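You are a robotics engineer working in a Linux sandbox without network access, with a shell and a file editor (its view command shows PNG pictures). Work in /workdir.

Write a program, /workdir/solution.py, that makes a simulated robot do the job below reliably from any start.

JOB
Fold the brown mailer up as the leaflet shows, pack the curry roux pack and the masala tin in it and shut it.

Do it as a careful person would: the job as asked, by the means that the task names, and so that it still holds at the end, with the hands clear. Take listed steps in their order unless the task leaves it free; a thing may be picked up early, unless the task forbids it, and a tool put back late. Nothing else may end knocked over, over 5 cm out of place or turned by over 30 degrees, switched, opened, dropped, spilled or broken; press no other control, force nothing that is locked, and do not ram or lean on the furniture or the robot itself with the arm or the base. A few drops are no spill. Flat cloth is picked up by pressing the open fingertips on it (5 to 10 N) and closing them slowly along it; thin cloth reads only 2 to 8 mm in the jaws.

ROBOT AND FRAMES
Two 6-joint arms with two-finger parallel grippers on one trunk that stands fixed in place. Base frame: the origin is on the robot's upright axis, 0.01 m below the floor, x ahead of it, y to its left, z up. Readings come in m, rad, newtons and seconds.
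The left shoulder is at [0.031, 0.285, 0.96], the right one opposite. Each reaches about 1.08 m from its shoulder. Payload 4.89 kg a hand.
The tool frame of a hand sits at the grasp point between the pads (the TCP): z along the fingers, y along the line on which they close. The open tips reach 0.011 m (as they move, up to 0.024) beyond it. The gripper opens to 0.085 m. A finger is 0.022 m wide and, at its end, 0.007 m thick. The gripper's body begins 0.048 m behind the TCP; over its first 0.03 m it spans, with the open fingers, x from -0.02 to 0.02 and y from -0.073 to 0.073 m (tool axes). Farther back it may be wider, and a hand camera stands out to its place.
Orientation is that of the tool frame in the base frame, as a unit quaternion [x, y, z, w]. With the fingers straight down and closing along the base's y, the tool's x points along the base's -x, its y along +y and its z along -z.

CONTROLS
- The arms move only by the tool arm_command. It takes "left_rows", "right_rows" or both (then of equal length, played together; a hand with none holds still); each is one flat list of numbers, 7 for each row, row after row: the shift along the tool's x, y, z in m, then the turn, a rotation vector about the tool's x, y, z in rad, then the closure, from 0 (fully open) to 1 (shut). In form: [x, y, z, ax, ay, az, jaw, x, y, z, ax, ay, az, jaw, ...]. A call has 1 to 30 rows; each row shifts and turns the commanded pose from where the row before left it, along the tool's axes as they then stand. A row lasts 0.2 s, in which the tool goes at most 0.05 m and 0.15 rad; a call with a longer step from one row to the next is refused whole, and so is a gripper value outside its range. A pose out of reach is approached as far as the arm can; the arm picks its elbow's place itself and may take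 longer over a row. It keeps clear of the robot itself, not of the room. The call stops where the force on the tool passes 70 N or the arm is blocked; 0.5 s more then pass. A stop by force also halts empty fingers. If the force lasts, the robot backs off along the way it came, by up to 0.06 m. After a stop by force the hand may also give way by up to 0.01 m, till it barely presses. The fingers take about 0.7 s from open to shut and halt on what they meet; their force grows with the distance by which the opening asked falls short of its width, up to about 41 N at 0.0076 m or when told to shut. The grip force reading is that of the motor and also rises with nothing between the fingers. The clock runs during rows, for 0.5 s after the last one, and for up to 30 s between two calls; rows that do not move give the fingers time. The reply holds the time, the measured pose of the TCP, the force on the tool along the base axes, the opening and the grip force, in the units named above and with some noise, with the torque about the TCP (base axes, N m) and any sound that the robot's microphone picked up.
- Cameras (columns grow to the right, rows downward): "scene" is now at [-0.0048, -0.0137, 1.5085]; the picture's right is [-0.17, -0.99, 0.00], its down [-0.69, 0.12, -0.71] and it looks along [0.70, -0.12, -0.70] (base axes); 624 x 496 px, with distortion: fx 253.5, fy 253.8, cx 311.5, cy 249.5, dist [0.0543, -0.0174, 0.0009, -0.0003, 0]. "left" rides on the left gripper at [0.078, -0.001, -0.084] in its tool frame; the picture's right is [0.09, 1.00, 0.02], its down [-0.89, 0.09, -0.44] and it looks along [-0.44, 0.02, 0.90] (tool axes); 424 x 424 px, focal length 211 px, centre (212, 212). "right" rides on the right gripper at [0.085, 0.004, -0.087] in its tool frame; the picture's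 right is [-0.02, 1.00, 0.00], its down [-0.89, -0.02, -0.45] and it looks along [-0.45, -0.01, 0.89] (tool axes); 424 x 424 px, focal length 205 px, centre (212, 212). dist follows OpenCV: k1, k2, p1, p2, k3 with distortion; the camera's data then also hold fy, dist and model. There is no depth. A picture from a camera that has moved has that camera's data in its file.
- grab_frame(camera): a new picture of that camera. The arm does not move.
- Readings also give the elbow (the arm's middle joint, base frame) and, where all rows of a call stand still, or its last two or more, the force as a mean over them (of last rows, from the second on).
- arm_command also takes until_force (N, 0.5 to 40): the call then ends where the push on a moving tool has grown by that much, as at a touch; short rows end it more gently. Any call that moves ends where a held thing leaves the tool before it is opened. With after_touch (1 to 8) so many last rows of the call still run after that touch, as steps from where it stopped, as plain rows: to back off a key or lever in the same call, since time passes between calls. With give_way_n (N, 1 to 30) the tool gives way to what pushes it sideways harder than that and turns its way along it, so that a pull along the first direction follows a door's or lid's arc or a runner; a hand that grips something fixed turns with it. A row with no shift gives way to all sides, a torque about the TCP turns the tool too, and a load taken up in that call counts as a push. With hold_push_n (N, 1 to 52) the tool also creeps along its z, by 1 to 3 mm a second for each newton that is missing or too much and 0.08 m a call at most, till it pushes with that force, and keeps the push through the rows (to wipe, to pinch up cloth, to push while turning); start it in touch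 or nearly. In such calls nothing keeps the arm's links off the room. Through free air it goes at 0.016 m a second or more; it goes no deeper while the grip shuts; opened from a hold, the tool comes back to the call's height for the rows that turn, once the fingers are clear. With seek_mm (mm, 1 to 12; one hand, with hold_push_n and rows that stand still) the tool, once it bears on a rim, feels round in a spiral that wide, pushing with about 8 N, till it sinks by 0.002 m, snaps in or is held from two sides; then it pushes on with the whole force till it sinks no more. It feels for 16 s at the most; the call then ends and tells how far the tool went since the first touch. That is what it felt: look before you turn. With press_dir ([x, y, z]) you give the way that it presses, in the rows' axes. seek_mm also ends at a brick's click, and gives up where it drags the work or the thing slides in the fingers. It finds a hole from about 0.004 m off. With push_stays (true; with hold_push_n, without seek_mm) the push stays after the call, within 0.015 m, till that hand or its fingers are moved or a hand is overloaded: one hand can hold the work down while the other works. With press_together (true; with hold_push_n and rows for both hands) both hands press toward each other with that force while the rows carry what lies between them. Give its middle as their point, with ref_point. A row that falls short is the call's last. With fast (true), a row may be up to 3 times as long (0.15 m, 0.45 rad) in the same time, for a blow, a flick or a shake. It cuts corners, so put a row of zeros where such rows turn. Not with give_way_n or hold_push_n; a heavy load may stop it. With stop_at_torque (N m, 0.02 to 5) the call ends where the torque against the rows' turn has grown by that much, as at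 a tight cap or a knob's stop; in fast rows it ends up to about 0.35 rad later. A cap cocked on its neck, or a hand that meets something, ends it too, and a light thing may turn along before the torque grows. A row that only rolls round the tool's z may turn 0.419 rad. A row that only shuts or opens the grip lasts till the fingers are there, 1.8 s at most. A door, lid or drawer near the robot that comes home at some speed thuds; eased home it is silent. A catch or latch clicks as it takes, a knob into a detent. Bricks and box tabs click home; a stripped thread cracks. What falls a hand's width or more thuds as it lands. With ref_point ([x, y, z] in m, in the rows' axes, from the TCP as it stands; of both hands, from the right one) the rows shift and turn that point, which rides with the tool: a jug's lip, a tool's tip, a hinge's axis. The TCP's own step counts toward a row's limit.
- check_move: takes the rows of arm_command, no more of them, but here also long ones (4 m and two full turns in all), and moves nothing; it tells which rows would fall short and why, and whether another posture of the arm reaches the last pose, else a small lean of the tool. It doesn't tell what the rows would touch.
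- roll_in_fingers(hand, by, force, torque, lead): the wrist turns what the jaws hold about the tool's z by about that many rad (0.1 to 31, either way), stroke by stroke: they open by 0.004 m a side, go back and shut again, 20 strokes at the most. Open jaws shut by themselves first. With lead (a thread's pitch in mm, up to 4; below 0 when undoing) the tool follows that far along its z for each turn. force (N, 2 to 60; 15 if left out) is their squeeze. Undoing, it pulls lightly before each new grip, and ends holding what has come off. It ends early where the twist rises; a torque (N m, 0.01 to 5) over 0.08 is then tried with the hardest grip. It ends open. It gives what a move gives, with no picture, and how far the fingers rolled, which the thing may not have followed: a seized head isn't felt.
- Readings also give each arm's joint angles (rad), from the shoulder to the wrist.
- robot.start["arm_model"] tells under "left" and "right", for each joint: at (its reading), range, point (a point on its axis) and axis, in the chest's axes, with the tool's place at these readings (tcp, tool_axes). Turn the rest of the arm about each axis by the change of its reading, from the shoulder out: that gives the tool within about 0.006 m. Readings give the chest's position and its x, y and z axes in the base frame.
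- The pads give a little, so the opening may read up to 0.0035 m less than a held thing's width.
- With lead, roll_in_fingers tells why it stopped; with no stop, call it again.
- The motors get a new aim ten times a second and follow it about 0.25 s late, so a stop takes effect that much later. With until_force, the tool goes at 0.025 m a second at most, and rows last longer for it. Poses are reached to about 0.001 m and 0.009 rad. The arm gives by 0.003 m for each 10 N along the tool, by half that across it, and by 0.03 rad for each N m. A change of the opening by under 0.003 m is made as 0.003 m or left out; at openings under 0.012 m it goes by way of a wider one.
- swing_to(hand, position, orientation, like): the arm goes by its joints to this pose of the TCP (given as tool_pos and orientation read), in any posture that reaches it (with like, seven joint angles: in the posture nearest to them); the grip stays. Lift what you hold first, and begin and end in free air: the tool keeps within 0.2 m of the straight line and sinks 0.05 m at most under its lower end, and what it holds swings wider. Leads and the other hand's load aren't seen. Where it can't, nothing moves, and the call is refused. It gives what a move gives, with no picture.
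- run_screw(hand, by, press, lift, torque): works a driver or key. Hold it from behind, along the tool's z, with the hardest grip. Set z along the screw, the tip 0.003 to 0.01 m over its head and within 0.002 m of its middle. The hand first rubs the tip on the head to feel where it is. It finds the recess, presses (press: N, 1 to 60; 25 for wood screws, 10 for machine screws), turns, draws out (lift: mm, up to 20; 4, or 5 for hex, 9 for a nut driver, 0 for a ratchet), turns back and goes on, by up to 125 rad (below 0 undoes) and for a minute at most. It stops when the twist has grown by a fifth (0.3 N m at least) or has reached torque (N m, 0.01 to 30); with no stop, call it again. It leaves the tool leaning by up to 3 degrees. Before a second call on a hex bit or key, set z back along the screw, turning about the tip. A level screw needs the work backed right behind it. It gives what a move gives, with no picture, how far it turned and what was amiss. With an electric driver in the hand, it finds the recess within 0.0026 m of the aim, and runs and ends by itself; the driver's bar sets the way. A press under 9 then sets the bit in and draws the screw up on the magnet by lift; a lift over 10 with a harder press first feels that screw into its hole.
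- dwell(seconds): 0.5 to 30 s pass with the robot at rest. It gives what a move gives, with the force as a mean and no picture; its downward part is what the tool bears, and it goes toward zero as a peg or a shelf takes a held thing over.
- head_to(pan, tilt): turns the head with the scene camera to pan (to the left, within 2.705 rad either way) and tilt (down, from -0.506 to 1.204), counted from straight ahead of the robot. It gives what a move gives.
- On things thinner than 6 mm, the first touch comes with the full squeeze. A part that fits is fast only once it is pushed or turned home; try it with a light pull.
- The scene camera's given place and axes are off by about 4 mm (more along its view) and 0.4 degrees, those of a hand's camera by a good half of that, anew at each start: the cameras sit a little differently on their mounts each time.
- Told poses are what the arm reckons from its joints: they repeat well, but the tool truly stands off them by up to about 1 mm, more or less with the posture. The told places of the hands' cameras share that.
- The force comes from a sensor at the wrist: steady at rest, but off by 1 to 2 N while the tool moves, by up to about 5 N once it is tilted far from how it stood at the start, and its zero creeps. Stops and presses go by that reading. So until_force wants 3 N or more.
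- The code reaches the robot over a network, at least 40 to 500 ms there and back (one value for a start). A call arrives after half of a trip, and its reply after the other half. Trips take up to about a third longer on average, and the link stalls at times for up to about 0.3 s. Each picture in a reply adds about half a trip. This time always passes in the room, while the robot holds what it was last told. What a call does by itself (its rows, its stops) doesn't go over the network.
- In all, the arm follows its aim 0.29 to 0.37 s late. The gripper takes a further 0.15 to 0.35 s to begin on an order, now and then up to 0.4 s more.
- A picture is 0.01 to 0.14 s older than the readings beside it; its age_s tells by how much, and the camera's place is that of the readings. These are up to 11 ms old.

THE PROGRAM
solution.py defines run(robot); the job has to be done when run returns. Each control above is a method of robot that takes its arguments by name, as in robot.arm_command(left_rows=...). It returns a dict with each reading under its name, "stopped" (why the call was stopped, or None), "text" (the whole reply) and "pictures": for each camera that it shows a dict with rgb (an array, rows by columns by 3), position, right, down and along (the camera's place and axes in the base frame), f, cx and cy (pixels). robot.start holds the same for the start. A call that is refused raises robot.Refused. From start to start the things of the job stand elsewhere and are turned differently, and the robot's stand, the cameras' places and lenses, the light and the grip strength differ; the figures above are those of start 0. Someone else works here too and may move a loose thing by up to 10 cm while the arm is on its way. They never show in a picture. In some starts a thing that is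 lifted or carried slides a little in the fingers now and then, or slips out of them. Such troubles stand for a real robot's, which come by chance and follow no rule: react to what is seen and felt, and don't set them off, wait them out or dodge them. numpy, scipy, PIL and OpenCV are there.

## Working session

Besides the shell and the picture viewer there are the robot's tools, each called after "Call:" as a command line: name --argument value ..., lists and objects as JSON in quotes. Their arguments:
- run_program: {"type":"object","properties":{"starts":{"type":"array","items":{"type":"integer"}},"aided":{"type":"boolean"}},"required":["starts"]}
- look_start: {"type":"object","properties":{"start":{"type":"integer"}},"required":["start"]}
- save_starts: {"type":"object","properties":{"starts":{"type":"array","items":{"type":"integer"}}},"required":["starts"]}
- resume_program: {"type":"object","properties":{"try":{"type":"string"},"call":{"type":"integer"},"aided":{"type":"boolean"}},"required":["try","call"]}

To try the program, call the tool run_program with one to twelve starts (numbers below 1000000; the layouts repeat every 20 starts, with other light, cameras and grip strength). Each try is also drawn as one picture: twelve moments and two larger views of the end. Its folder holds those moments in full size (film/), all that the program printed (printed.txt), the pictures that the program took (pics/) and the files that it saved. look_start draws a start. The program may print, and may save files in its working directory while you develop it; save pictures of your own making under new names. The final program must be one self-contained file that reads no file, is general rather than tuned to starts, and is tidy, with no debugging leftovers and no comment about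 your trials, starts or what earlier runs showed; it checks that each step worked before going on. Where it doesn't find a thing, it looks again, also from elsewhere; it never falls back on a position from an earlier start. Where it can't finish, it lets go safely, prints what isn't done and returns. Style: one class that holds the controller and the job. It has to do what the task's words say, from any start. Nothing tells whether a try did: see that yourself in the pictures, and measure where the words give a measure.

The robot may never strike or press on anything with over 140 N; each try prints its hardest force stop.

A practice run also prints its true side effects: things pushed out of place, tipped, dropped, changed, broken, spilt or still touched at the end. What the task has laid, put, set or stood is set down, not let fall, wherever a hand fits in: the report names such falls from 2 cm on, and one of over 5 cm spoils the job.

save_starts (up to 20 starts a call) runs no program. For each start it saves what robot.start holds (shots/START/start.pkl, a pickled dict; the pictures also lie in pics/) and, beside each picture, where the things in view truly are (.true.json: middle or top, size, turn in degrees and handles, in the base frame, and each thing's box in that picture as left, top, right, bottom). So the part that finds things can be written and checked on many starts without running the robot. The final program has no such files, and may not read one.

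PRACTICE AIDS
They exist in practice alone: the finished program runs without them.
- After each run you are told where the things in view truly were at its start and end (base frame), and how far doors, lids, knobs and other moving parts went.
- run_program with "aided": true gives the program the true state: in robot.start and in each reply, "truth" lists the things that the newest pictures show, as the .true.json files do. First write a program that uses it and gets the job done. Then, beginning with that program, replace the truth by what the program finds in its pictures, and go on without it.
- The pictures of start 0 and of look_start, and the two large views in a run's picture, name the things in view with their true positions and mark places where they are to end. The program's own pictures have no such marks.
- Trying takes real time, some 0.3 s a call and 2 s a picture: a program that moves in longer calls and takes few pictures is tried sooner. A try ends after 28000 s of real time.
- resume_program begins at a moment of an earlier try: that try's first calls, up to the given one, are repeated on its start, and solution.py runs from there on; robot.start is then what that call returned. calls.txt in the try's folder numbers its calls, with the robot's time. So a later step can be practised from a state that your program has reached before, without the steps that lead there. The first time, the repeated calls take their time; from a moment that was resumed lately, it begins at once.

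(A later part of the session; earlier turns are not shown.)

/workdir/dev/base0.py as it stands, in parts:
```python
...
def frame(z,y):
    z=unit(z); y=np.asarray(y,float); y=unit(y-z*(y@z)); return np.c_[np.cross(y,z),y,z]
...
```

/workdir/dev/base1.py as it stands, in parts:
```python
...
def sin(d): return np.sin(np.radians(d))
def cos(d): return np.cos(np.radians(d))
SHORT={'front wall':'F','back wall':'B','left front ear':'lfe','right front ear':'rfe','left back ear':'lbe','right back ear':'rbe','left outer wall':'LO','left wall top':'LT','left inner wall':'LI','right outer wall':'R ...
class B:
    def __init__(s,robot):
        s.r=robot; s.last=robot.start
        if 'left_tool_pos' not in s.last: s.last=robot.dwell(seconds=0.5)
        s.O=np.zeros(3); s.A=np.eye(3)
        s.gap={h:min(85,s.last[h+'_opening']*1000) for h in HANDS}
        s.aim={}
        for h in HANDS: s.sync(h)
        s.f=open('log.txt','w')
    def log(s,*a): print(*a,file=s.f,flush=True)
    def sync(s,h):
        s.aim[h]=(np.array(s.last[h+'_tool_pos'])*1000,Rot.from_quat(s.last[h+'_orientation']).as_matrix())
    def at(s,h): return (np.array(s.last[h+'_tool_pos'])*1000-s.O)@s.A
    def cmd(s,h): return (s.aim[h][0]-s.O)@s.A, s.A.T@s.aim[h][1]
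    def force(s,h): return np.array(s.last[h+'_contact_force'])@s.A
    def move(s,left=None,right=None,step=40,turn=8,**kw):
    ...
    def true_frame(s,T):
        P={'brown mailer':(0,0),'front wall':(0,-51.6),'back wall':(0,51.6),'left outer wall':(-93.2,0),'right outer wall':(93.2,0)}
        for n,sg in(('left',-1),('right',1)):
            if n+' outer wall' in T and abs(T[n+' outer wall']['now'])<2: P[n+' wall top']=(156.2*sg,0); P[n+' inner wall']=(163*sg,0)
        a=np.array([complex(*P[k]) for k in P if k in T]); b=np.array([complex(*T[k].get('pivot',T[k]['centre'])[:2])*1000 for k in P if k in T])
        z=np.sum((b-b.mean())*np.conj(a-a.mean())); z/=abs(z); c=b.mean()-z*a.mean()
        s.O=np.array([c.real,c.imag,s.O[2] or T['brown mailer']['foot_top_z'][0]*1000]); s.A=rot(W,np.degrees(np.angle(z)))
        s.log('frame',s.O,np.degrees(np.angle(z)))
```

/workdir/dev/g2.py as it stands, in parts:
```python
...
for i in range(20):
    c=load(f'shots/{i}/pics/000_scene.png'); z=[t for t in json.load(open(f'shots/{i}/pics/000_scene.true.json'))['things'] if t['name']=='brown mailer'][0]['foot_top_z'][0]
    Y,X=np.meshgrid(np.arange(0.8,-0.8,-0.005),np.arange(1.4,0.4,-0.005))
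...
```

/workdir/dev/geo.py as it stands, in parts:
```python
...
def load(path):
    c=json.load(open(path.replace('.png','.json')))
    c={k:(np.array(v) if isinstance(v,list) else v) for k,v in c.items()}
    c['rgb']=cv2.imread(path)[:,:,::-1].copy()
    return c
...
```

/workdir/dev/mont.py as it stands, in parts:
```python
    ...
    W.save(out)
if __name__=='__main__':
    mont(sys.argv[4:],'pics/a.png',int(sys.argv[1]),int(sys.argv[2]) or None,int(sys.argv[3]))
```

```bash
cd /workdir; ls . dev runs; cat > dev/mock.py <<'EOF'
"""Rough rehearsal model of my own (geometry measured from pictures)."""
import numpy as np, mujoco, cv2, pickle, collections
from scipy.spatial.transform import Rotation as Rot
HANDS=('left','right')
def mir(p,s): return [(s*a,b) for a,b in p]
def rect(a,b,c,d): return [(a,c),(b,c),(b,d),(a,d)]
PAN={'base':(None,None,None,rect(-93.2,93.2,-51.6,51.6),0)}
PAN['front wall']=('base',(0,-51.6),(-1,0),rect(-89.9,89.9,-114,-51.6),180)
PAN['back wall']=('base',(0,51.6),(1,0),rect(-89.9,89.9,51.6,114.6),180)
PAN['lid']=('back wall',(0,114.6),(1,0),rect(-82,82,114.6,214.2),164)
PAN['tuck flap']=('lid',(0,214.2),(1,0),[(-79,214.2),(79,214.2),(79,252),(73,265),(60,271),(-60,271),(-73,265),(-79,252)],158)
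for n,s in(('left',-1),('right',1)):
    for w,t in(('front',-1),('back',1)):
        PAN[f'{n} {w} ear']=(w+' wall',(s*89.9,t*83.8),(0,-s),[(s*a,t*b) for a,b in[(89.9,55),(133,55),(137,59),(137,97),(112,111),(89.9,112.6)]],58)
    PAN[n+' outer wall']=('base',(s*93.2,0),(0,-s),mir(rect(93.2,156.2,-53.1,53.1),s),103)
    PAN[n+' wall top']=(n+' outer wall',(s*156.2,0),(0,-s),mir(rect(156.2,163,-49,49),s),98)
    PAN[n+' inner wall']=(n+' wall top',(s*163,0),(0,-s),mir([(163,-49),(224.2,-46),(224.2,46),(163,49)],s),98)
    PAN[n+' lid wing']=('lid',(s*82,163),(0,-s),mir([(82,117),(92,118),(105,124),(120,138),(137,160),(137,189),(82,208)],s),91)
def rest_of(t): return np.sign(t)*np.interp(abs(t),[0,10,15,56,90,130,180],[0,0,2,27,50,71,99])
def yield_of(t): return np.interp(abs(t),[0,10,20,45,75,180],[0,.2,.29,.28,.17,.17])/180
def xml(c,yaw,mu):
    f=lambda *a:' '.join(f'{x/1000:.5f}' for x in a)
    meshes=[]
    def mesh(n,pts): meshes.append(f'<mesh name="{n}" vertex="{f(*np.ravel(pts))}"/>'); return f'type="mesh" mesh="{n}"'
    def body(n):
        par,piv,ax,poly,L=PAN[n]
        s=f'<body name="{n}" '+(f'pos="{c[0]} {c[1]} {c[2]+.0015}" euler="0 0 {yaw}"><freejoint/>' if not par else f'><joint name="{n}" pos="{f(*piv,0)}" axis="{ax[0]} {ax[1]} 0" damping="0.004" armature="0.00005" stiffness="1" range="-90 178"/>')
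        s+=f'<geom name="{n}" {mesh(n,[(a,b,z) for a,b in poly for z in(-1.5,1.5)])} density="170" friction="0.4" rgba=".75 .57 .36 1"/>'
        if 'inner' in n: s+=f'<site name="{n}" pos="{f(np.sign(piv[0])*225.8,0,0)}"/>'
        if not par: s+='<site name="left" pos="-.0864 0 0"/><site name="right" pos=".0864 0 0"/>'
        return s+''.join(body(k) for k in PAN if PAN[k][0]==n)+'</body>'
    def grip(h,bit):
        cc=f'contype="{bit}" conaffinity="{7-bit}" friction="{mu}" rgba=".3 .3 .33 1"'
        s=f'<body name="{h}" gravcomp="1"><inertial pos="0 0 0" mass="1" diaginertia=".005 .005 .005"/>'+''.join(f'<joint name="{h}{i}" type="slide" axis="{a}" stiffness="3000" damping="110"/>' for i,a in enumerate(('1 0 0','0 1 0','0 0 1')))
        s+=f'<joint name="{h}r" type="ball" stiffness="60" damping="1.1"/><geom name="{h} body" type="cylinder" fromto="0 0 -.09 0 0 -.185" size=".0385" {cc}/><geom name="{h} wrist" type="cylinder" fromto="0 0 -.185 0 0 -.3" size=".048" {cc}/>'
        s+=f'<geom name="{h} palm" {mesh(h+"palm",[(a*x,b*y,z) for x,y,z in((20,30,-60),(21,42,-78),(32,42,-95)) for a in(1,-1) for b in(1,-1)])} {cc}/>'
        s+=f'<geom name="{h} camera" type="box" pos=".087 0 -.094" euler="0 -26 0" size=".021 .021 .012" {cc}/><geom name="{h} bracket" type="capsule" fromto=".085 0 -.105 .035 0 -.14" size=".007" {cc}/>'
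        for g in(1,-1):
            n=f'{h} {"+" if g>0 else "-"}'; I='<inertial pos="0 0 0" mass=".02" diaginertia=".0005 .0005 .0005"/>'
            s+=f'<body pos="{f(0,g*13.2,-77.5)}" gravcomp="1">{I}<joint name="{n}a" axis="{g} 0 0" damping=".2" armature=".005"/><geom name="{n}link" {mesh(n+"l",[(x,g*(y+e*4.6),z-e*3.9) for x in(-18,18) for y,z in((0,0),(40,48)) for e in(1,-1)])} {cc}/>'
            s+=f'<body pos="{f(0,g*37,44)}" gravcomp="1">{I}<joint name="{n}b" axis="{-g} 0 0" armature=".005"/><geom name="{n}pad" {mesh(n+"p",[(x,g*y,z) for x in(-11,11) for y,z in((-7.7,7),(-7.7,44.2),(-1.4,44.2),(1.5,25),(3,7))])} {cc}/>'
            s+=f'<geom name="{n}follower" {mesh(n+"f",[(x,g*y,z) for x in(-13,13) for y,z in((-6,-3),(-7,7),(6,8),(23,-2),(22,-11))])} {cc}/></body></body>'
            s+=f'<body pos="{f(0,g*30.6,-83.5)}" gravcomp="1">{I}<joint name="{n}c" axis="{g} 0 0" armature=".001"/><geom name="{n}coupler" {mesh(n+"c",[(x,g*y,z) for x in(-13,13) for y,z in((26,-8),(36,-9),(43,46),(32,47))])} {cc}/></body>'
        return s+'</body>'
    w=body('base')+grip('left',2)+grip('right',4)
    eq=''.join(f'<joint joint1="{h} {k}" joint2="{h} +a" solref=".004 1" solimp=".99 .999 .001"/>' for h in HANDS for k in('+b','+c','-a','-b','-c'))
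    eq+=''.join(f'<connect name="{h}" site1="{h}" site2="{h} inner wall" active="false" solref=".01 1"/>' for h in HANDS)
    act=''.join(f'<position joint="{h} +a" kp="70" forcerange="-4.6 4.6"/>' for h in HANDS)
    return f'<mujoco><option timestep=".002" integrator="implicitfast" cone="elliptic" impratio="10" noslip_iterations="2"/><default><geom solref=".004 1" solimp=".98 .999 .0005"/></default><asset>{"".join(meshes)}</asset><worldbody><geom name="table" type="plane" pos="0 0 {c[2]}" size="3 3 .1" friction=".4" rgba=".5 .55 .58 1"/>{w}</worldbody><equality>{eq}</equality><actuator>{act}</actuator></mujoco>'
class Arm:
    def __init__(s,m):
        i=[0,1,3,4,5,6]; s.q0=np.array(m['at'])[i]; s.q=s.q0.copy(); s.P=np.array(m['point'])[i]+[0,0,.96]; s.X=np.array(m['axis'])[i]; s.lim=np.array(m['range'])[i]
        s.t=np.array(m['tcp'])+[0,0,.96]; s.T=np.array(m['tool_axes']).T
    def fk(s,q):
        R=np.eye(3); t=np.zeros(3); P=[];X=[]
        for p,x,r in zip(s.P,s.X,Rot.from_rotvec(s.X*(q-s.q0)[:,None]).as_matrix()):
            P.append(R@p+t); X.append(R@x); t=t+R@(p-r@p); R=R@r
        return R@s.t+t,R@s.T,np.array(P),np.array(X)
    def ik(s,p,R):
        for _ in range(12):
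            t,T,P,X=s.fk(s.q); e=np.r_[p-t,.3*Rot.from_matrix(R@T.T).as_rotvec()]
            if np.linalg.norm(e)<3e-4: break
            J=np.r_[np.cross(X,t-P).T,.3*X.T]; s.q=np.clip(s.q+np.clip(np.linalg.solve(J.T@J+1e-4*np.eye(6),J.T@e),-.2,.2),s.lim[:,0],s.lim[:,1])
        z=T[:,2]; w3=t-z*.242
        s.pts=np.r_[[t-z*d for d in(.11,.15,.2,.24,.27)],np.linspace(w3,P[4]+(P[4]-w3)*.3,5),np.linspace(P[4],P[3],4)]
        return np.linalg.norm(e)
class Mock:
    class Refused(Exception): pass
    def __init__(s,c=(.76,0,.741),yaw=-90,mu=.9,stiff=1.,keep=1.,verbose=True):
        s.m=mujoco.MjModel.from_xml_string(xml(c,yaw,mu)); s.d=mujoco.MjData(s.m); s.z=c[2]; s.stiff=stiff; s.keep=keep; s.verbose=verbose
        st=pickle.load(open('/workdir/shots/7/start.pkl','rb')); s.arm={h:Arm(st['arm_model'][h]) for h in HANDS}
        s.aim={h:[np.array(st[h+'_tool_pos']),Rot.from_quat(st[h+'_orientation']),0.] for h in HANDS}; s.jaw={h:0. for h in HANDS}
        s.adr={h:s.m.joint(h+'0').qposadr[0] for h in HANDS}; s.names=[n for n in PAN if n!='base']
        s.j=np.array([s.m.joint(n).id for n in s.names]); s.qa=s.m.jnt_qposadr[s.j]; s.L=np.array([PAN[n][4] for n in s.names]); s.top=np.full(16,10.)
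        s.stay=set(); s.touch=collections.defaultdict(float); s.warn={}; s.shots=[]; s.sound=''
        for h in HANDS: s.put(h,*s.aim[h][:2]); s.d.qpos[s.adr[h]:s.adr[h]+7]=s.m.qpos_spring[s.adr[h]:s.adr[h]+7]
        s.gn=[s.m.geom(i).name for i in range(s.m.ngeom)]; s.own={h:s.m.body_rootid==s.m.body(h).id for h in HANDS}
        s.tick(); s.start=s.read(); s.start['arm_model']=st['arm_model']
    def put(s,h,p,R): s.m.qpos_spring[s.adr[h]:s.adr[h]+7]=np.r_[p,np.roll(R.as_quat(),1)]
    def force(s,h):
        mujoco.mj_rnePostConstraint(s.m,s.d); return s.d.cfrc_ext[s.own[h],3:].sum(0)
    def tick(s):
        s.top=np.maximum(s.top,np.degrees(s.d.qpos[s.qa])); r=rest_of(s.top)*s.keep
        s.m.qpos_spring[s.qa]=np.radians(r); s.m.jnt_stiffness[s.j]=s.stiff*yield_of(s.top)*s.L/np.radians(s.top-r)
        for i,h in enumerate(HANDS):
            s.jaw[h]+=np.clip(s.aim[h][2]-s.jaw[h],-.028,.028); g=85*(1-s.jaw[h])-(5 if s.jaw[h]>.995 and s.gap(h)>.001 else 0)
            s.d.ctrl[i]=np.arcsin(37/57.5)-np.arcsin((37-(85-g)/2)/57.5)
            e=s.m.equality(h).id
            if not s.d.eq_active[e] and np.linalg.norm(s.d.site(h).xpos-s.d.site(h+' inner wall').xpos)<.002: s.d.eq_active[e]=1; s.sound='click'; s.warn[h+' CLICK']=1
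        mujoco.mj_step(s.m,s.d,10)
    def note(s):
        f=np.zeros(6); now=collections.defaultdict(float)
        for i,(a,b) in enumerate(s.d.contact.geom):
            a,b=sorted((a,b))
            if a==0 and s.gn[b] in PAN: continue
            mujoco.mj_contactForce(s.m,s.d,i,f); now[s.gn[b]+'|'+s.gn[a]]+=f[0]
        for k,v in now.items(): s.touch[k]=max(s.touch[k],v)
    def gap(s,h): return (85-2*(37-57.5*np.sin(np.arcsin(37/57.5)-s.d.joint(h+' +a').qpos[0])))/1000
    def read(s,stopped=None):
        r={'stopped':stopped,'t':round(s.d.time,1),'text':s.sound}; s.sound=''
        for h in HANDS:
            q=s.d.qpos[s.adr[h]:s.adr[h]+7]; r[h+'_tool_pos']=q[:3].copy(); r[h+'_orientation']=np.roll(q[3:],-1); r[h+'_contact_force']=s.force(h); r[h+'_opening']=max(0,s.gap(h)); r[h+'_joint angles']=np.insert(s.arm[h].q,2,0)
        return r
    def arm_command(s,left_rows=None,right_rows=None,until_force=None,hold_push_n=None,push_stays=False,press_dir=(0,0,1)):
        rows={h:np.reshape(r,(-1,7)) for h,r in(('left',left_rows),('right',right_rows)) if r is not None}; F0={h:s.force(h) for h in rows}; stop=None; s.stay-=set(rows)
        for k in range(len(next(iter(rows.values())))):
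            a0={h:list(s.aim[h]) for h in rows}; n=10
            for h in rows:
                r=rows[h][k]; assert np.linalg.norm(r[:3])<=.0501 and (np.linalg.norm(r[3:6])<=.1501 or np.linalg.norm(r[3:5])<1e-6)
                if until_force: n=max(n,int(np.linalg.norm(r[:3])/.025/.02))
                if not r[:6].any(): n=max(n,int(abs(r[6]-s.jaw[h])/.028)+2)
            for i in range(1,n+1):
                for h in rows:
                    r=rows[h][k]
                    if hold_push_n:
                        d=a0[h][1].apply(press_dir); a0[h][0]=a0[h][0]+d*np.clip((hold_push_n+s.force(h)@d)*.0015,-.025,.025)*.02
                    s.aim[h]=[a0[h][0]+a0[h][1].apply(r[:3])*i/n,a0[h][1]*Rot.from_rotvec(r[3:6]*i/n),r[6]]; s.put(h,*s.aim[h][:2])
                s.tick()
                if until_force and any(np.linalg.norm(s.force(h)-F0[h])>until_force for h in rows): stop='force'; break
            s.note()
            for h in HANDS:
                if h in rows or not hasattr(s.arm[h],'pts'):
                    e=s.arm[h].ik(s.aim[h][0],s.aim[h][1].as_matrix())
                    if e>.001: s.warn[h+' UNREACHED']=max(s.warn.get(h+' UNREACHED',0),round(e*1000)); s.warn[h+' q']=s.arm[h].q.round(2).tolist()
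                    lo=round((s.arm[h].pts[:,2].min()-s.z)*1000)
                    if lo<70: s.warn[h+' LOW']=min(s.warn.get(h+' LOW',99),lo)
            dist=round(1000*np.linalg.norm(s.arm['left'].pts[:,None]-s.arm['right'].pts,axis=2).min()); s.warn['arms']=min(s.warn.get('arms',999),dist)
            if stop: break
        if stop:
            for h in rows: s.aim[h][0]=s.d.qpos[s.adr[h]:s.adr[h]+3].copy(); s.put(h,*s.aim[h][:2])
        if push_stays: s.stay|=set(rows)
        for _ in range(12): s.tick()
        s.note(); return s.read(stop)
    def dwell(s,seconds):
        for _ in range(10): s.tick()
        return s.read()
    def grab_frame(s,camera):
        b=s.d.body('base'); R=b.xmat.reshape(3,3)
        T=[{'name':'brown mailer','centre':b.xpos.tolist(),'yaw':np.degrees(np.arctan2(R[1,0],R[0,0])),'tilt':round(np.degrees(np.arccos(min(1,R[2,2])))),'foot_top_z':[s.z,0]}]
        T+=[{'name':'brown mailer '+n,'centre':s.d.geom(n).xpos.tolist(),'pivot':s.d.xanchor[j].tolist(),'now':np.degrees(s.d.qpos[a])} for n,j,a in zip(s.names,s.j,s.qa)]
        return {'truth':T,'pictures':{}}
    def report(s):
        sh=lambda k:k.replace('left ','l').replace('right ','r').replace('front ','F').replace('back ','B').replace(' wall','')
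        t=' '.join(f'{sh(k)}:{v:.0f}' for k,v in sorted(s.touch.items()) if v>.3)+f' {s.warn}'; s.touch.clear(); s.warn={}; return t
    def snap(s,tag='',az=-150,el=30,size=(400,300),span=.55):
        c=s.d.body('base').xpos+[0,0,.07]; a,e=np.radians([az,el]); n=np.array([np.cos(a)*np.cos(e),np.sin(a)*np.cos(e),np.sin(e)]); r=np.array([-np.sin(a),np.cos(a),0]); u=np.cross(n,r)
        w,h=size; X,Y=np.meshgrid((np.arange(w)-w/2)/w*span,(h/2-np.arange(h))/w*span); v=(-2*n+X[...,None]*r+Y[...,None]*u).reshape(-1,3)/2
        g=np.zeros(w*h,np.int32); d=np.zeros(w*h); N=np.zeros(w*h*3)
        mujoco.mj_multiRay(s.m,s.d,c+2*n,v.ravel().copy(),None,1,-1,g,d,N,w*h,10)
        im=(s.m.geom_rgba[g,:3]*(.55+.55*abs(N.reshape(-1,3)@[-.45,-.3,.84]))[:,None]*255).clip(0,255).astype(np.uint8).reshape(h,w,3)[:,:,::-1].copy(); g=g.reshape(h,w)
        im[(g!=np.roll(g,1,0))|(g!=np.roll(g,1,1))]//=2; cv2.putText(im,tag,(3,14),0,.45,(0,255,255)); s.shots.append(im)
    def save(s,cols=4):
        if s.shots:
            ims=s.shots+[0*s.shots[0]]*(-len(s.shots)%cols); cv2.imwrite('/workdir/pics/m.png',np.vstack([np.hstack(ims[k:k+cols]) for k in range(0,len(ims),cols)]))
if __name__=='__main__':
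    import time
    r=Mock(); t=time.time(); print(r.arm_command(left_rows=[-.005,-.012,.006,0,0,0,1]*30,right_rows=[-.003,.003,.006,0,0,0,0]*30)); print(time.time()-t,r.report()); r.snap(); r.snap(az=180,el=5); r.save(2)
EOF
python3 dev/mock.py
```

```text
.:
dev
pics
runs
shots
solution.py
start0

dev:
base0.py
base1.py
g1.py
g2.py
geo.py
mont.py
v.sh

runs:
002_start0
003_start7
004_start7
005_start7
006_start7
007_start7
{'stopped': None, 't': 6.3, 'text': '', 'left_tool_pos': array([0.7597    , 0.057     , 0.82160264]), 'left_orientation': array([-2.43374266e-14,  1.00000000e+00,  4.86503723e-07,  4.60856101e-09]), 'left_contact_force': array([0., 0., 0.]), 'left_opening': 0, 'left_joint angles': array([0.3078515 , 0.86689073, 0.        , 1.15653876, 2.02353439,
       1.57075921, 0.30780713]), 'right_tool_pos': array([ 0.76825982, -0.1629    ,  0.81528036]), 'right_orientation': array([-2.87534047e-12,  9.99999500e-01,  2.87541885e-09,  1.00000244e-03]), 'right_contact_force': array([0., 0., 0.]), 'right_opening': np.float64(0.08500022181892027), 'right_joint angles': array([0.16953598, 0.79642088, 0.        , 1.30992301, 2.10844339,
       1.57121594, 0.1696513 ])}
0.591486930847168  {'left CLICK': 1, 'right CLICK': 1, 'arms': 220}
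```

View /workdir/pics/m.png

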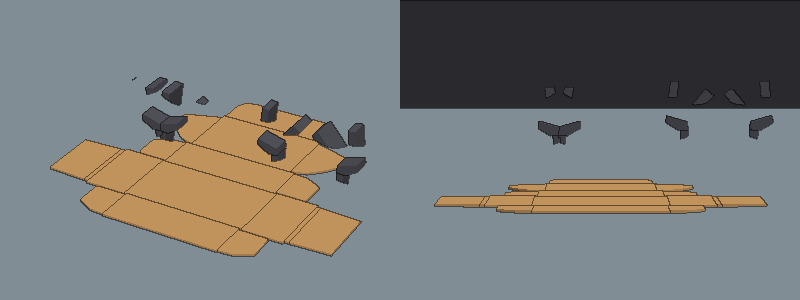

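```bash
cd /workdir; python3 - <<'EOF'
s=open('dev/mock.py').read()
s=s.replace("s.tick(); s.start=s.read()","mujoco.mj_forward(s.m,s.d); s.tick(); s.start=s.read()")
a=s.index("        w,h=size; X,Y"); b=s.index("        im[(g!=np.roll")
s=s[:a]+'''        from scipy.spatial import ConvexHull
        w,h=size; k=w/span; X,Y=np.meshgrid(np.arange(w),np.arange(h)); Z=np.full((h,w),-1e9); g=np.zeros((h,w),int); im=np.full((h,w,3),150,np.uint8); M=np.c_[r,-u,n]
        for i in range(1,s.m.ngeom):
            t=s.m.geom_type[i]; z=s.m.geom_size[i]
            if t==7: j=s.m.geom_dataid[i]; P=s.m.mesh_vert[s.m.mesh_vertadr[j]:][:s.m.mesh_vertnum[j]]
            elif t==6: P=np.array([(a,b,e) for a in(1,-1) for b in(1,-1) for e in(1,-1)])*z
            else: P=np.array([(z[0]*np.cos(a),z[0]*np.sin(a),e*z[1]) for a in np.arange(12)*np.pi/6 for e in(1,-1)])
            P=(P@s.d.geom_xmat[i].reshape(3,3).T+s.d.geom_xpos[i]-c)@M*k+[w/2,h/2,0]; H=ConvexHull(P)
            for f,q in zip(H.simplices,H.equations):
                if q[2]<.02: continue
                m=np.zeros((h,w),np.uint8); cv2.fillConvexPoly(m,np.round(P[f,:2]*16).astype(np.int32),1,8,4); yy,xx=np.nonzero(m)
                d=np.clip(-(q[0]*xx+q[1]*yy+q[3])/q[2],P[f,2].min(),P[f,2].max()); ok=d>Z[yy,xx]; yy,xx=yy[ok],xx[ok]; Z[yy,xx]=d[ok]; g[yy,xx]=i
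                im[yy,xx]=(s.m.geom_rgba[i,2::-1]*(.7+.55*abs(M@q[:3]@[-.45,-.3,.84]))*255).clip(0,255)
'''+s[b:]
open('dev/mock.py','w').write(s)
EOF
cat > dev/p_0head.py <<'EOF'
"""Fold a roll-end mailer, pack a roux pack and a tin in it, and shut it.

Lengths are in mm and angles in degrees.  Work is planned in the mailer's
frame: U to its right, V toward its lid, W up, origin on the table under the
middle of its floor.
"""
import cv2
import numpy as np
from scipy.spatial.transform import Rotation

U, V, W = np.eye(3)
HANDS = ("left", "right")
SIDE = {"left": -1, "right": 1}
OTHER = {"left": "right", "right": "left"}

CARD = 3.0
WALL_V, EAR_U, SIDE_U, WING_U = 51.6, 89.9, 93.2, 82.0
HEIGHT, RIM, INNER, LID, TUCK = 63.0, 6.8, 61.5, 99.6, 57.0


class Trouble(Exception):
    """A step did not come out as it should."""


def sin(angle):
    return np.sin(np.radians(angle))


def cos(angle):
    return np.cos(np.radians(angle))


def vec(*values):
    return np.array(values, float)


def unit(v):
    return np.asarray(v, float) / np.linalg.norm(v)


def heading(v):
    return np.degrees(np.arctan2(v[1], v[0]))


def wrap(angle, period=360):
    return (angle + period / 2) % period - period / 2


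def turn(axis, angle):
    return Rotation.from_rotvec(unit(axis) * np.radians(angle)).as_matrix()


def tool(camera, *leans):
    """Fingers down with the camera toward `camera`, then each (way, angle) leans the wrist that way."""
    x = unit(camera)
    axes = np.c_[x, np.cross(-W, x), -W]
    for way, angle in leans:
        axes = turn(np.cross(W, way), angle) @ axes
    return axes


def reach(gap):
    """How far the fingertips stand beyond the TCP at this opening."""
    return np.sqrt(57.5 ** 2 - (gap / 2 - 5.5) ** 2) - 33.5


def tips(point, axes, gap=0.0, at=(0, 0)):
    """The waypoint that puts the place `at` (tool x, y) of the fingertips' end on `point`."""
    return point - axes @ vec(*at, reach(gap)), axes, gap


def lowest(axes, gap=0.0):
    """How far the fingertips' lowest corner lies under the middle of their end."""
    return 11 * abs(axes[2, 0]) + (gap / 2 + 6) * abs(axes[2, 1])


EOF
cat > dev/p_1ctl.py <<'EOF'
class Packer:
    """The controller of both arms and the job."""

    def __init__(self, robot):
        self.robot = robot
        self.state = robot.start
        self.origin, self.axes = np.zeros(3), np.eye(3)
        self.gap = {hand: min(85.0, self.opening(hand)) for hand in HANDS}
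        self.aim = {hand: self.measured(hand) for hand in HANDS}
        self.heard = ""

    # ------------------------------------------------------------------ arms

    def measured(self, hand):
        """The TCP's position and axes in the base frame."""
        return (1000 * np.array(self.state[hand + "_tool_pos"]),
                Rotation.from_quat(self.state[hand + "_orientation"]).as_matrix())

    def local(self, point, axes):
        return (point - self.origin) @ self.axes, self.axes.T @ axes

    def place(self, hand):
        return self.local(*self.measured(hand))[0]

    def aimed(self, hand):
        """The hand's last waypoint: position, axes and opening."""
        return (*self.local(*self.aim[hand]), self.gap[hand])

    def force(self, hand):
        return np.array(self.state[hand + "_contact_force"]) @ self.axes

    def opening(self, hand):
        return 1000 * self.state[hand + "_opening"]

    def move(self, paths, step=40.0, **options):
        """Take hands through waypoints (position, axes, opening); False if the robot stopped early."""
        tracks = {hand: [self.aimed(hand)] for hand in paths}
        for k in range(max(map(len, paths.values()))):
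            legs = {}
            for hand, path in paths.items():
                (p0, r0, g0), (p1, r1, g1) = tracks[hand][-1], path[min(k, len(path) - 1)]
                legs[hand] = p0, r0, g0, p1 - p0, Rotation.from_matrix(r0.T @ r1).as_rotvec(), g1 - g0
            count = 1 + int(max(max(np.linalg.norm(leg[3]) / step, np.linalg.norm(leg[4]) / 0.145)
                                for leg in legs.values()))
            for hand, (p0, r0, g0, shift, swing, widen) in legs.items():
                tracks[hand] += [(p0 + t * shift, r0 @ Rotation.from_rotvec(t * swing).as_matrix(), g0 + t * widen)
                                 for t in np.arange(1, count + 1) / count]
        for first in range(0, len(tracks[hand]) - 1, 30):
            parts = {hand: track[first:first + 31] for hand, track in tracks.items()}
            rows = {hand + "_rows": [float(x) for (p0, r0, _), (p1, r1, gap) in zip(part, part[1:])
                                     for x in (*(p1 - p0) @ r0 / 1000, *Rotation.from_matrix(r0.T @ r1).as_rotvec(),
                                               np.clip(1 - gap / 85, 0, 1))]
                    for hand, part in parts.items()}
            self.state = self.robot.arm_command(**rows, **options)
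            self.heard += self.state["text"]
            for hand, part in parts.items():
                point, axes, self.gap[hand] = part[-1]
                self.aim[hand] = self.origin + self.axes @ point, self.axes @ axes
                if self.state["stopped"] or "hold_push_n" in options:
                    self.aim[hand] = self.measured(hand)
            if self.state["stopped"]:
                return False
        return True

    def go(self, hand, *path, **options):
        return self.move({hand: path}, **options)

    def shifted(self, hand, shift, gap=None):
        point, axes, now = self.aimed(hand)
        return point + shift, axes, now if gap is None else gap

    def feel(self, hand):
        """The force on a hand at rest."""
        self.go(hand, *[self.aimed(hand)] * 3)
        return self.force(hand)

    def press(self, hand, newtons):
        """Bear down on what lies just under the fingertips, and keep that up."""
        down = (-self.aim[hand][1][2]).tolist()
        self.go(hand, *[self.aimed(hand)] * 9, hold_push_n=newtons, push_stays=True, press_dir=down)

EOF
cat > dev/p_3fold.py <<'EOF'
    # --------------------------------------------------------------- folding

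    def travel(self, goals, height=110.0):
        """Take hands to waypoints: straight up to a clear height, across, and straight down."""
        paths = {}
        for hand, (point, axes, gap) in goals.items():
            rise = max(0.0, height - self.aimed(hand)[0][2])
            paths[hand] = [self.shifted(hand, rise * W), (point + max(0.0, height - point[2]) * W, axes, gap),
                           (point, axes, gap)]
        self.move(paths)

    def over(self, u, v, axes, gap=0.0, height=CARD + 3):
        """The waypoint with the fingertips just above a place."""
        return tips(vec(u, v, height + lowest(axes, gap)), axes, gap)

    def peel_pose(self, hand, edge, inward, camera):
        axes = tool(camera, (inward, 8))
        return self.over(*(edge - 13 * inward)[:2], axes, height=4)

    def peel(self, hand, inward, radial, length, push, bow, angle):
        """Lift a flat panel by the friction of the shut fingers' back on its edge."""
        self.go(hand, self.shifted(hand, -10 * W), step=1, until_force=3)
        rest = self.feel(hand)
        self.go(hand, self.shifted(hand, 3 * inward))
        for _ in range(14):
            self.go(hand, *[self.shifted(hand, 1.5 * inward)] * 3)
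            self.note("push", self.place(hand), self.force(hand) - rest)
            if (rest - self.force(hand)) @ inward > push:
                break
        path = []
        for a in np.linspace(0, angle, 21)[1:]:
            r = length - bow * min(1, a / 25)
            path.append(self.shifted(hand, (length - r * cos(a)) * radial + r * sin(a) * W))
        self.go(hand, *path, path[-1], path[-1])
        self.note("peeled", self.force(hand) - rest)

    def raise_back(self):
        inward = -unit(vec(19, 55, 0))
        self.travel({"left": self.over(-30, 25, tool(-U, (-U, 40))),
                     "right": self.peel_pose("right", vec(102, 201, 0), inward, np.cross(W, inward))})
        self.press("left", 25)
        self.peel("right", inward, -V, 150, 5, 3, 60)
        self.check("back peeled")
        self.go("right", self.shifted("right", vec(0, 20, 30)), step=5)
        self.check("released")
        self.locate()
        self.go("left", self.shifted("left", 25 * W))
        axes = tool(-V, (U, 50))
        arc = [tips(vec(100, WALL_V + 120 * cos(a) + 13 * sin(a), 1.5 + 120 * sin(a) - 13 * cos(a)), axes)
               for a in np.linspace(20, 140, 25)]
        self.travel({"right": (arc[0][0] + 55 * U, axes, 0)})
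        self.travel({"left": self.over(-120, 0, tool(-U, (-U, 35)))}, height=0)
        self.press("left", 20)
        self.go("right", *arc[:12])
        self.check("half")
        self.go("right", *arc[12:])
        self.check("back over")
        self.go("right", *arc[:6:-2])
        self.check("back rest")

EOF
cat > dev/p_9tail.py <<'EOF'

def run(robot):
    Packer(robot).run()
EOF
cat > dev/harness.py <<'EOF'

np.set_printoptions(precision=1, suppress=True, linewidth=200)
SHORT={'front wall':'F','back wall':'B','left front ear':'lfe','right front ear':'rfe','left back ear':'lbe','right back ear':'rbe','left outer wall':'LO','left wall top':'LT','left inner wall':'LI','right outer wall':'RO','right wall top':'RT','right inner wall':'RI','lid':'lid','left lid wing':'lw','right lid wing':'rw','tuck flap':'tuck'}
class Dev(Packer):
    quiet=False
    def __init__(s,robot):
        s.mock=type(robot).__name__=='Mock'; s.f=None if s.mock else open('log.txt','w'); s.n=0; s.seen={}
        if 'left_tool_pos' not in robot.start: robot.start.update(robot.dwell(seconds=.5))
        super().__init__(robot); s.az=-150; s.el=30
    def note(s,*a):
        if not s.quiet: print('   ',*a,file=s.f,flush=True)
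    def move(s,paths,**k):
        ok=super().move(paths,**k)
        extra=[l[:150] for l in s.state['text'].split('\n') if l and not l.startswith(('t:','left_','right_','chest','head','left joints','right joints')) and 'as much as was asked' not in l]
        if extra: s.note('t',s.state['t'],'TEXT',extra)
        return ok
    def truth(s,cams=('left','right')):
        T={}
        for c in cams:
            for t in s.robot.grab_frame(camera=c).get('truth',[]): T[t['name'].replace('brown mailer ','')]=t
        return T
    def check(s,tag,cams=('left','right'),snap=True):
        T=s.T=s.truth(cams); m=T.get('brown mailer'); s.Tt=s.state['t']
        if s.quiet: s.robot.report(); return
        ch=' '.join(f"{v}={T[k]['now']:.0f}" for k,v in SHORT.items() if k in T and abs(T[k]['now']-s.seen.get(k,0))>.9)
        s.seen.update({k:T[k]['now'] for k in SHORT if k in T and abs(T[k]['now']-s.seen.get(k,0))>.9})
        print(f"[{s.state['t']}] {tag}:",ch,'|',*([(np.array(m['centre'])*1000-s.origin)@s.axes,'yaw',round(wrap(m['yaw']-heading(s.axes[:,0]))),'tilt',m['tilt']] if m else []),'Fl',s.force('left'),'Fr',s.force('right'),'gaps %.1f %.1f'%(s.opening('left'),s.opening('right')),file=s.f,flush=True)
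        if s.mock:
            print('       ',s.robot.report())
            if snap: s.robot.snap(tag,s.az,s.el)
    def true_locate(s,*a,**k):
        T=s.T if getattr(s,'Tt',None)==s.state['t'] else s.truth()
        if 'brown mailer' not in T: T.update(s.truth(('scene',)))
        P={'brown mailer':(0,0),'front wall':(0,-51.6),'back wall':(0,51.6),'left outer wall':(-93.2,0),'right outer wall':(93.2,0)}
        for n,sg in SIDE.items():
            if n+' outer wall' in T: P[n+' wall top']=((93.2+63*cos(T[n+' outer wall']['now']))*sg,0)
        P={k:v for k,v in P.items() if k in T}
        if len(P)<3: s.note('NO TRUTH'); return
        a=np.array([complex(*P[k]) for k in P]); b=np.array([complex(*T[k].get('pivot',T[k]['centre'])[:2])*1000 for k in P])
        z=np.sum((b-b.mean())*np.conj(a-a.mean())); z/=abs(z); c=b.mean()-z*a.mean()
        s.origin=np.array([c.real,c.imag,s.origin[2] or T['brown mailer']['foot_top_z'][0]*1000]); s.axes=turn(W,np.degrees(np.angle(z)))
class Aided(Dev):
    locate=Dev.true_locate
EOF
cat > dev/build.py <<'EOF'
"""build.py final | build.py Class 'code using s'"""
import sys,glob
def parts(): return ''.join(open(f).read() for f in sorted(glob.glob('/workdir/dev/p_*.py')))
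if __name__=='__main__':
    src=parts()
    if sys.argv[1]!='final':
        src+=open('/workdir/dev/harness.py').read()+f'\ndef run(robot):\n    s={sys.argv[1]}(robot)\n'+''.join('    '+l+'\n' for l in sys.argv[2].split('\n'))
    compile(src,'solution.py','exec'); open('/workdir/solution.py','w').write(src)
EOF
cat > dev/sim.py <<'EOF'
"""sim.py from_state to_state 'code' : rehearse in the mock"""
import sys,pickle,os; sys.path.insert(0,'/workdir/dev')
import build; from mock import Mock
exec(compile(build.parts()+open('/workdir/dev/harness.py').read(),'parts','exec'))
os.makedirs('/workdir/states',exist_ok=True)
r=eval(f'Mock({sys.argv[1][1:]})') if sys.argv[1][0]=='-' else pickle.load(open(f'/workdir/states/{sys.argv[1]}.pkl','rb'))
r.start.update(r.read()); r.shots=[]; s=Aided(r); s.locate()
for h in HANDS: s.aim[h]=(r.aim[h][0]*1000,r.aim[h][1].as_matrix()); s.gap[h]=85*(1-r.aim[h][2])
try: exec(sys.argv[3])
finally: r.save()
if sys.argv[2]!='-': r.shots=[]; pickle.dump(r,open(f'/workdir/states/{sys.argv[2]}.pkl','wb'))
EOF
time python3 dev/sim.py - - 's.raise_back()'
```

```text
    push [103.9 206.6  24.6] [0. 0. 0.]
    push [103.4 205.   24.4] [0. 0. 0.]
    push [103.2 204.4  24.9] [0. 0. 0.]
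    push [102.5 202.3  24.4] [0. 0. 0.]
    push [102.5 202.3  24.8] [0.8 2.  1.8]
    push [101.7 200.   24.5] [0. 0. 0.]
    push [101.8 200.   24.8] [2.7 6.4 1.6]
    peeled [1.9 3.8 2.5]
[18.8] back peeled: B=40 lid=32 rw=2 | [-1.5 -3.3  1.5] yaw -1 tilt 0 Fl [-2.6 -4.7 25. ] Fr [1.9 3.8 2.5] gaps 0.0 0.0
        l+pad|base:15 l-pad|base:15 r+pad|rlid wing:10 r+pad|table:41 {'arms': 252, 'right UNREACHED': 100, 'right q': [0.22, 1.49, 0.03, 1.64, 1.64, -1.02], 'right LOW': 57}
[20.6] released: B=16 lid=12 rw=-0 | [-1.3 -2.7  1.5] yaw -1 tilt 0 Fl [-2.  -3.1 25. ] Fr [0. 0. 0.] gaps 0.0 0.0
        l+pad|base:14 l-pad|base:12 {'arms': 279}
[30.2] half: B=52 lfe=4 LO=5 lid=20 rw=16 | [-21.6  -8.7   9.4] yaw -1 tilt 5 Fl [ 1.7 -2.2 20.6] Fr [ 0.8  1.7 -2.8] gaps 0.0 0.0
        l+pad|louter:11 l-pad|louter:12 louter|lBear:23 r+pad|rlid wing:3 {'arms': 285}
[33.0] back over: B=99 lfe=0 LO=0 lid=21 lw=-10 rw=28 | [-24.9 -23.5   1.5] yaw -9 tilt 0 Fl [-3.2 -1.6 20.1] Fr [0.5 1.8 3.7] gaps 0.0 0.2
        l+pad|louter:11 l-pad|louter:11 lbody|llid wing:3 louter|lBear:17 lpalm|llid wing:1 r+pad|rlid wing:4 {'arms': 405}
[35.1] back rest: B=52 lid=12 lw=-0 rw=10 | [-24.7 -23.6   1.5] yaw -9 tilt 0 Fl [-2.1 -1.1 20.1] Fr [0. 0. 0.] gaps 0.0 0.0
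        l+pad|louter:10 l-pad|louter:10 lbody|llid wing:4 louter|lBear:3 r+pad|rlid wing:3 r-pad|rlid wing:0 {'arms': 405}
real	0m5.433s
user	0m5.470s
sys	0m0.072s
```

View /workdir/pics/m.png

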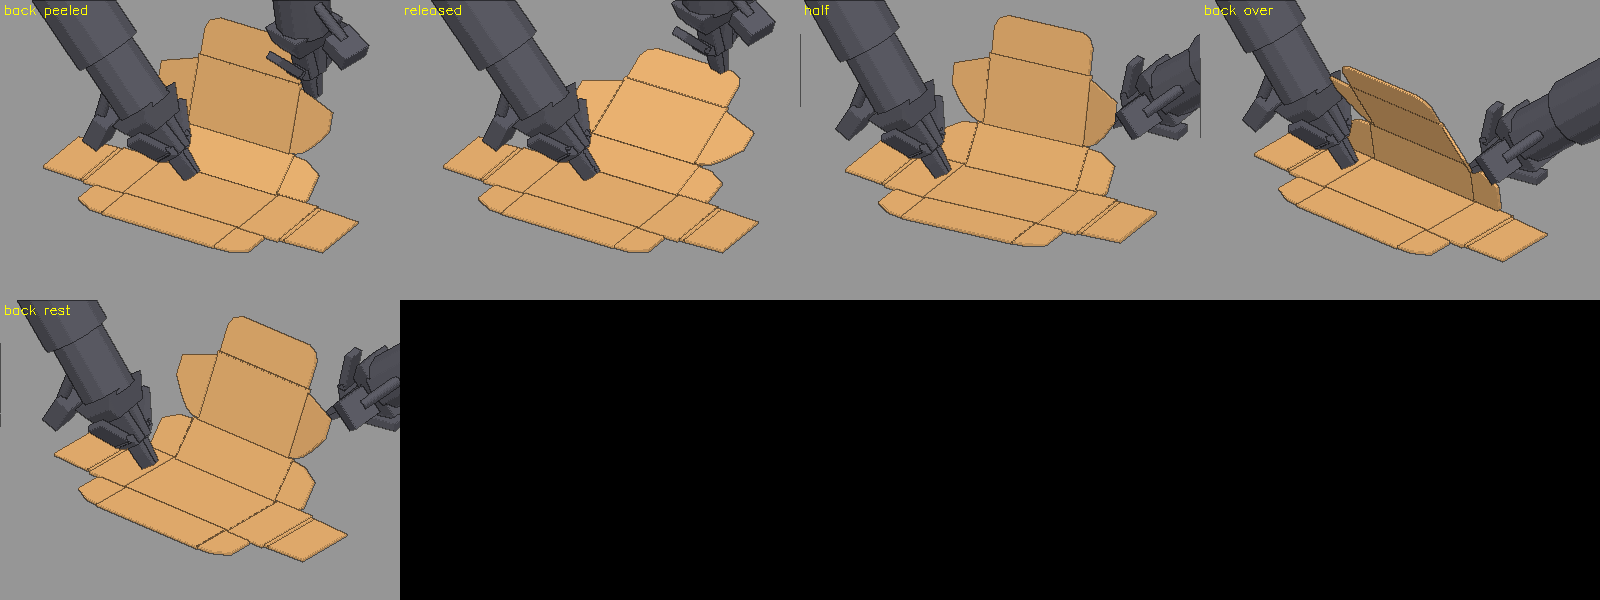

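```bash
cd /workdir
python3 - <<'EOF'
s=open('dev/mock.py').read()
s=s.replace('type="plane" pos="0 0 {c[2]}" size="3 3 .1"','type="box" pos="{c[0]-.115+.35} 0 {c[2]-.01}" size=".35 .7 .01"').replace("c=(.76,0,.741),yaw=-90","c=(.80,0,.741),yaw=90")
open('dev/mock.py','w').write(s)
s=open('dev/p_0head.py').read()
s=s.replace('SIDE = {"left": -1, "right": 1}','SIDE = {"left": 1, "right": -1}').replace("U to its right, V toward its lid","U along its length, V toward its lid")
a=s.index('def lowest')
s=s[:a]+'''def against(point, normal, axes, gap=0.0):
    """The waypoint at which the fingertips just meet the face that has this point and normal."""
    half = np.abs(normal @ axes)[:2] @ (11, gap / 2 + 6)
    return tips(point + half * normal, axes, gap)


def swung(hinge, flat, up, angle, radius):
    """Point and normal of a flap's outer face, folded by `angle` from `flat` toward `up`."""
    normal = flat * sin(angle) - up * cos(angle)
    return hinge + radius * (flat * cos(angle) + up * sin(angle)) + CARD / 2 * normal, normal


'''
open('dev/p_0head.py','w').write(s)
s=open('dev/harness.py').read()
s=s.replace("for n,sg in SIDE.items():","for n,sg in(('left',-1),('right',1)):").replace("s.az=-150","s.az=20")
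open('dev/harness.py','w').write(s)
EOF
cat > dev/p_3fold.py <<'EOF'
    # --------------------------------------------------------------- folding

    def travel(self, goals, height=120.0):
        """Take hands to waypoints: straight up to a clear height, across, and straight down."""
        paths = {}
        for hand, (point, axes, gap) in goals.items():
            rise = max(0.0, height - self.aimed(hand)[0][2])
            paths[hand] = [self.shifted(hand, rise * W), (point + max(0.0, height - point[2]) * W, axes, gap),
                           (point, axes, gap)]
        self.move(paths)

    def hold_pose(self, hand, u, v=0.0, lean=35, camera=None):
        out = SIDE[hand] * U
        return against(u * out + v * V + (CARD + 3) * W, W, tool(out if camera is None else camera, (out, lean)))

    def peel(self, hand, inward, length, push, bow, angle):
        """Lift a flat panel by the friction of the shut fingers' back on its edge."""
        self.go(hand, self.shifted(hand, -10 * W), step=1, until_force=3)
        self.go(hand, *[self.shifted(hand, 1 * inward)] * 3)
        rest = self.force(hand)
        self.go(hand, self.shifted(hand, 3 * inward))
        for _ in range(14):
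            self.go(hand, *[self.shifted(hand, 1.5 * inward)] * 3)
            if (rest - self.force(hand)) @ inward > push:
                break
        self.note("push", _, self.place(hand), self.force(hand) - rest)
        path = []
        for a in np.linspace(0, angle, 25)[1:]:
            r = length - bow * min(1, a / 25)
            path.append(self.shifted(hand, (length - r * cos(a)) * inward + r * sin(a) * W))
        self.go(hand, *path, path[-1], path[-1])
        self.note("peeled", self.force(hand) - rest)

    def raise_back(self):
        hinge = vec(30, WALL_V, CARD / 2)

        def behind(angle):
            axes = tool(U, (V, np.interp(angle, (0, 90, 140), (55, 20, 0))), (U, 10))
            return against(*swung(hinge, V, W, angle, 195), axes)

        start = behind(-8)
        self.travel({"right": self.hold_pose("right", 10, 0, 40, -V), "left": (start[0] + 50 * V, *start[1:])})
        self.press("right", 20)
        self.go("left", *map(behind, np.linspace(-8, 100, 19)))
        self.check("back up")
        self.go("left", *map(behind, np.linspace(100, 45, 7)))
        self.check("back rest")
        self.travel({"right": self.hold_pose("right", 145, 10, 42)}, height=50)
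        self.press("right", 20)
        self.go("left", *map(behind, np.linspace(45, 142, 15)))
        self.check("back over")
        self.go("left", *map(behind, np.linspace(142, 60, 11)))
        self.check("back rest")
        self.go("left", self.shifted("left", 200 * U + 30 * W))

    def raise_front(self):
        self.locate()
        edge = vec(50, -WALL_V - HEIGHT, 4)
        self.go("left", (vec(200, -130, 150), tool(U, (U, 10)), 0))
        self.travel({"right": self.hold_pose("right", 0, 18, 35, -V),
                     "left": against(edge - 13 * V, W, tool(U, (V, 8), (U, 10)))}, height=60)
        self.press("right", 40)
        self.peel("left", V, HEIGHT - 5, 9, 0, 85)
        self.check("front peeled")
        self.go("left", self.shifted("left", -25 * V + 6 * W), self.shifted("left", -70 * V + 6 * W), step=8)
        self.check("released")
        self.locate()
        hinge, axes = vec(65, -WALL_V, CARD / 2), tool(U, (U, 20))

        def behind(angle):
            if angle < 90:
                return against(swung(hinge, -V, W, angle, HEIGHT)[0] - 12 * W, -V, axes)
            return against(*swung(hinge, -V, W, angle, HEIGHT - 12), axes)

        self.go("left", *map(behind, np.linspace(25, 135, 23)))
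        self.check("front over")
        self.go("left", *map(behind, np.linspace(135, 55, 9)))
        self.check("front rest")

    def fold_ear(self, hand, end):
        out = SIDE[hand] * U
        hinge = EAR_U * out + end * (WALL_V + 3) * V + 19 * W

        def behind(angle):
            yaw = np.interp(angle, (0, 170), (-15, 40))
            way = out * cos(yaw) - end * V * sin(yaw)
            return against(*swung(hinge, out, -end * V, angle, 32), tool(way, (way, 35)))

        start = behind(-30)
        self.travel({hand: (start[0] + 50 * out, *start[1:])}, height=70)
        self.go(hand, *map(behind, np.linspace(-30, 60, 10)))
        self.check("ear 60", snap=False)
        self.go(hand, *map(behind, np.linspace(60, 172, 15)))
        self.check("ear over")
        self.go(hand, *map(behind, np.linspace(172, 60, 9)))
        self.go(hand, self.shifted(hand, 50 * out))
        self.check("ear rest", snap=False)

    def fold_ears(self, hand):
        holder, out = OTHER[hand], SIDE[hand] * U
        self.travel({hand: (180 * out - 30 * V + 120 * W, tool(out, (out, 35)), 0), holder: self.hold_pose(holder, 10, 0, 30)})
        self.press(holder, 30)
        self.locate()
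        for end in (1, -1):
            self.fold_ear(hand, end)

    def roll_side(self, hand):
        out = SIDE[hand] * U
        length = HEIGHT + RIM + INNER
        self.locate()
        self.travel({hand: against((SIDE_U + length + 13) * out - 26 * V + 4 * W, W, tool(-V, (-out, 8)))}, height=100)
        self.peel(hand, -out, length, 5, 3, 60)
        self.check("side peeled")
        self.go(hand, self.shifted(hand, 30 * out + 5 * W), self.shifted(hand, 100 * out), step=12)
        self.check("released")
        self.locate()
        axes, gap = tool(-V), 66
        foot, top = SIDE_U * out + CARD / 2 * W, (SIDE_U - 3) * out + (HEIGHT + 2) * W

        def inner_finger(point, gap=gap):
            return tips(point + (gap / 2 + 3) * out, axes, gap)

        self.go(hand, *[inner_finger(swung(foot, out, W, a, length)[0] + 3 * out - 17 * W) for a in np.linspace(20, 90, 12)])
        self.check("outer up")
        self.go(hand, *[inner_finger(swung(top, W, -out, a, 48)[0]) for a in np.linspace(0, 90, 12)])
        self.check("inner level")
        for a, g in ((105, 62), (120, 54), (135, 44), (145, 36)):
            self.go(hand, inner_finger(swung(top, W, -out, a, 48)[0], g), step=5)
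        self.check("inner down")
        self.go(hand, tips((SIDE_U - RIM / 2) * out + 24 * W, axes, 10), step=2)
        self.go(hand, self.shifted(hand, 0, 0))
        self.check("pinched")
        self.go(hand, self.shifted(hand, 0, 30), self.shifted(hand, 70 * W, 30))
        self.check("side done")

EOF
python3 dev/sim.py - a 's.raise_back(); s.raise_front()'
```

```text
[11.9] back up: B=90 lid=13 lw=-7 tuck=5 | [-1.2 -1.7  1.5] yaw 0 tilt 0 Fl [0. 0. 0.] Fr [-0.1 -1.9 20.2] gaps 0.0 0.0
        l+follower|tuck flap:16 l+pad|tuck flap:3 r+pad|base:31 rbody|llid wing:2 {'arms': 262, 'left LOW': 14}
[13.6] back rest: B=47 lid=3 lw=-0 tuck=-0 | [-1.1 -1.5  1.5] yaw 0 tilt 0 Fl [0. 0. 0.] Fr [-0.2 -1.9 20.1] gaps 0.0 0.0
        l+pad|tuck flap:1 r+pad|base:20 {'arms': 262}
[21.7] back over: B=134 lid=11 tuck=2 | [-1.2 -1.6  1.6] yaw -1 tilt 0 Fl [0.  1.1 0.3] Fr [ 0.1 -0.1 19.9] gaps 0.4 0.0
        l+pad|tuck flap:1 lBear|base:4 louter|lBear:2 r+pad|louter:10 r-pad|louter:11 rBear|base:4 router|rBear:2 {'arms': 290}
[24.1] back rest: B=70 lid=3 tuck=-0 | [-1.2 -1.6  1.5] yaw -1 tilt 0 Fl [0. 0. 0.] Fr [ 0.1 -0.1 20.5] gaps 0.0 0.0
        l+pad|tuck flap:1 lBear|base:4 louter|lBear:2 r+pad|louter:10 r-pad|louter:11 rBear|base:4 router|rBear:2 {'arms': 344}
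    push 5 [  54.2 -112.6   26.4] [  9.1 -21.6  -1.7]
    peeled [0. 0. 0.]
[45.3] front peeled:  | [0.9 0.2 1.5] yaw 2 tilt 0 Fl [0. 0. 0.] Fr [-2.9 -1.  41.1] gaps 0.0 0.0
        l-pad|Fwall:21 l-pad|table:3 r+pad|base:90 r+pad|louter:10 r-pad|louter:11 {'arms': 185}
[47.6] released:  | [1.  0.2 1.5] yaw 3 tilt 0 Fl [0. 0. 0.] Fr [-2.8 -1.  41.1] gaps 0.0 0.0
        r+pad|base:41 {'arms': 188}
[52.6] front over:  | [ 0.3 -0.   1.5] yaw 1 tilt 0 Fl [0. 0. 0.] Fr [-2.8 -0.9 41.1] gaps 2.7 0.0
        r+pad|base:41 {'arms': 204}
[54.6] front rest:  | [ 0.4 -0.1  1.5] yaw 1 tilt 0 Fl [0. 0. 0.] Fr [-2.8 -0.9 41.1] gaps 0.0 0.0
        r+pad|base:41 {'arms': 204}
```

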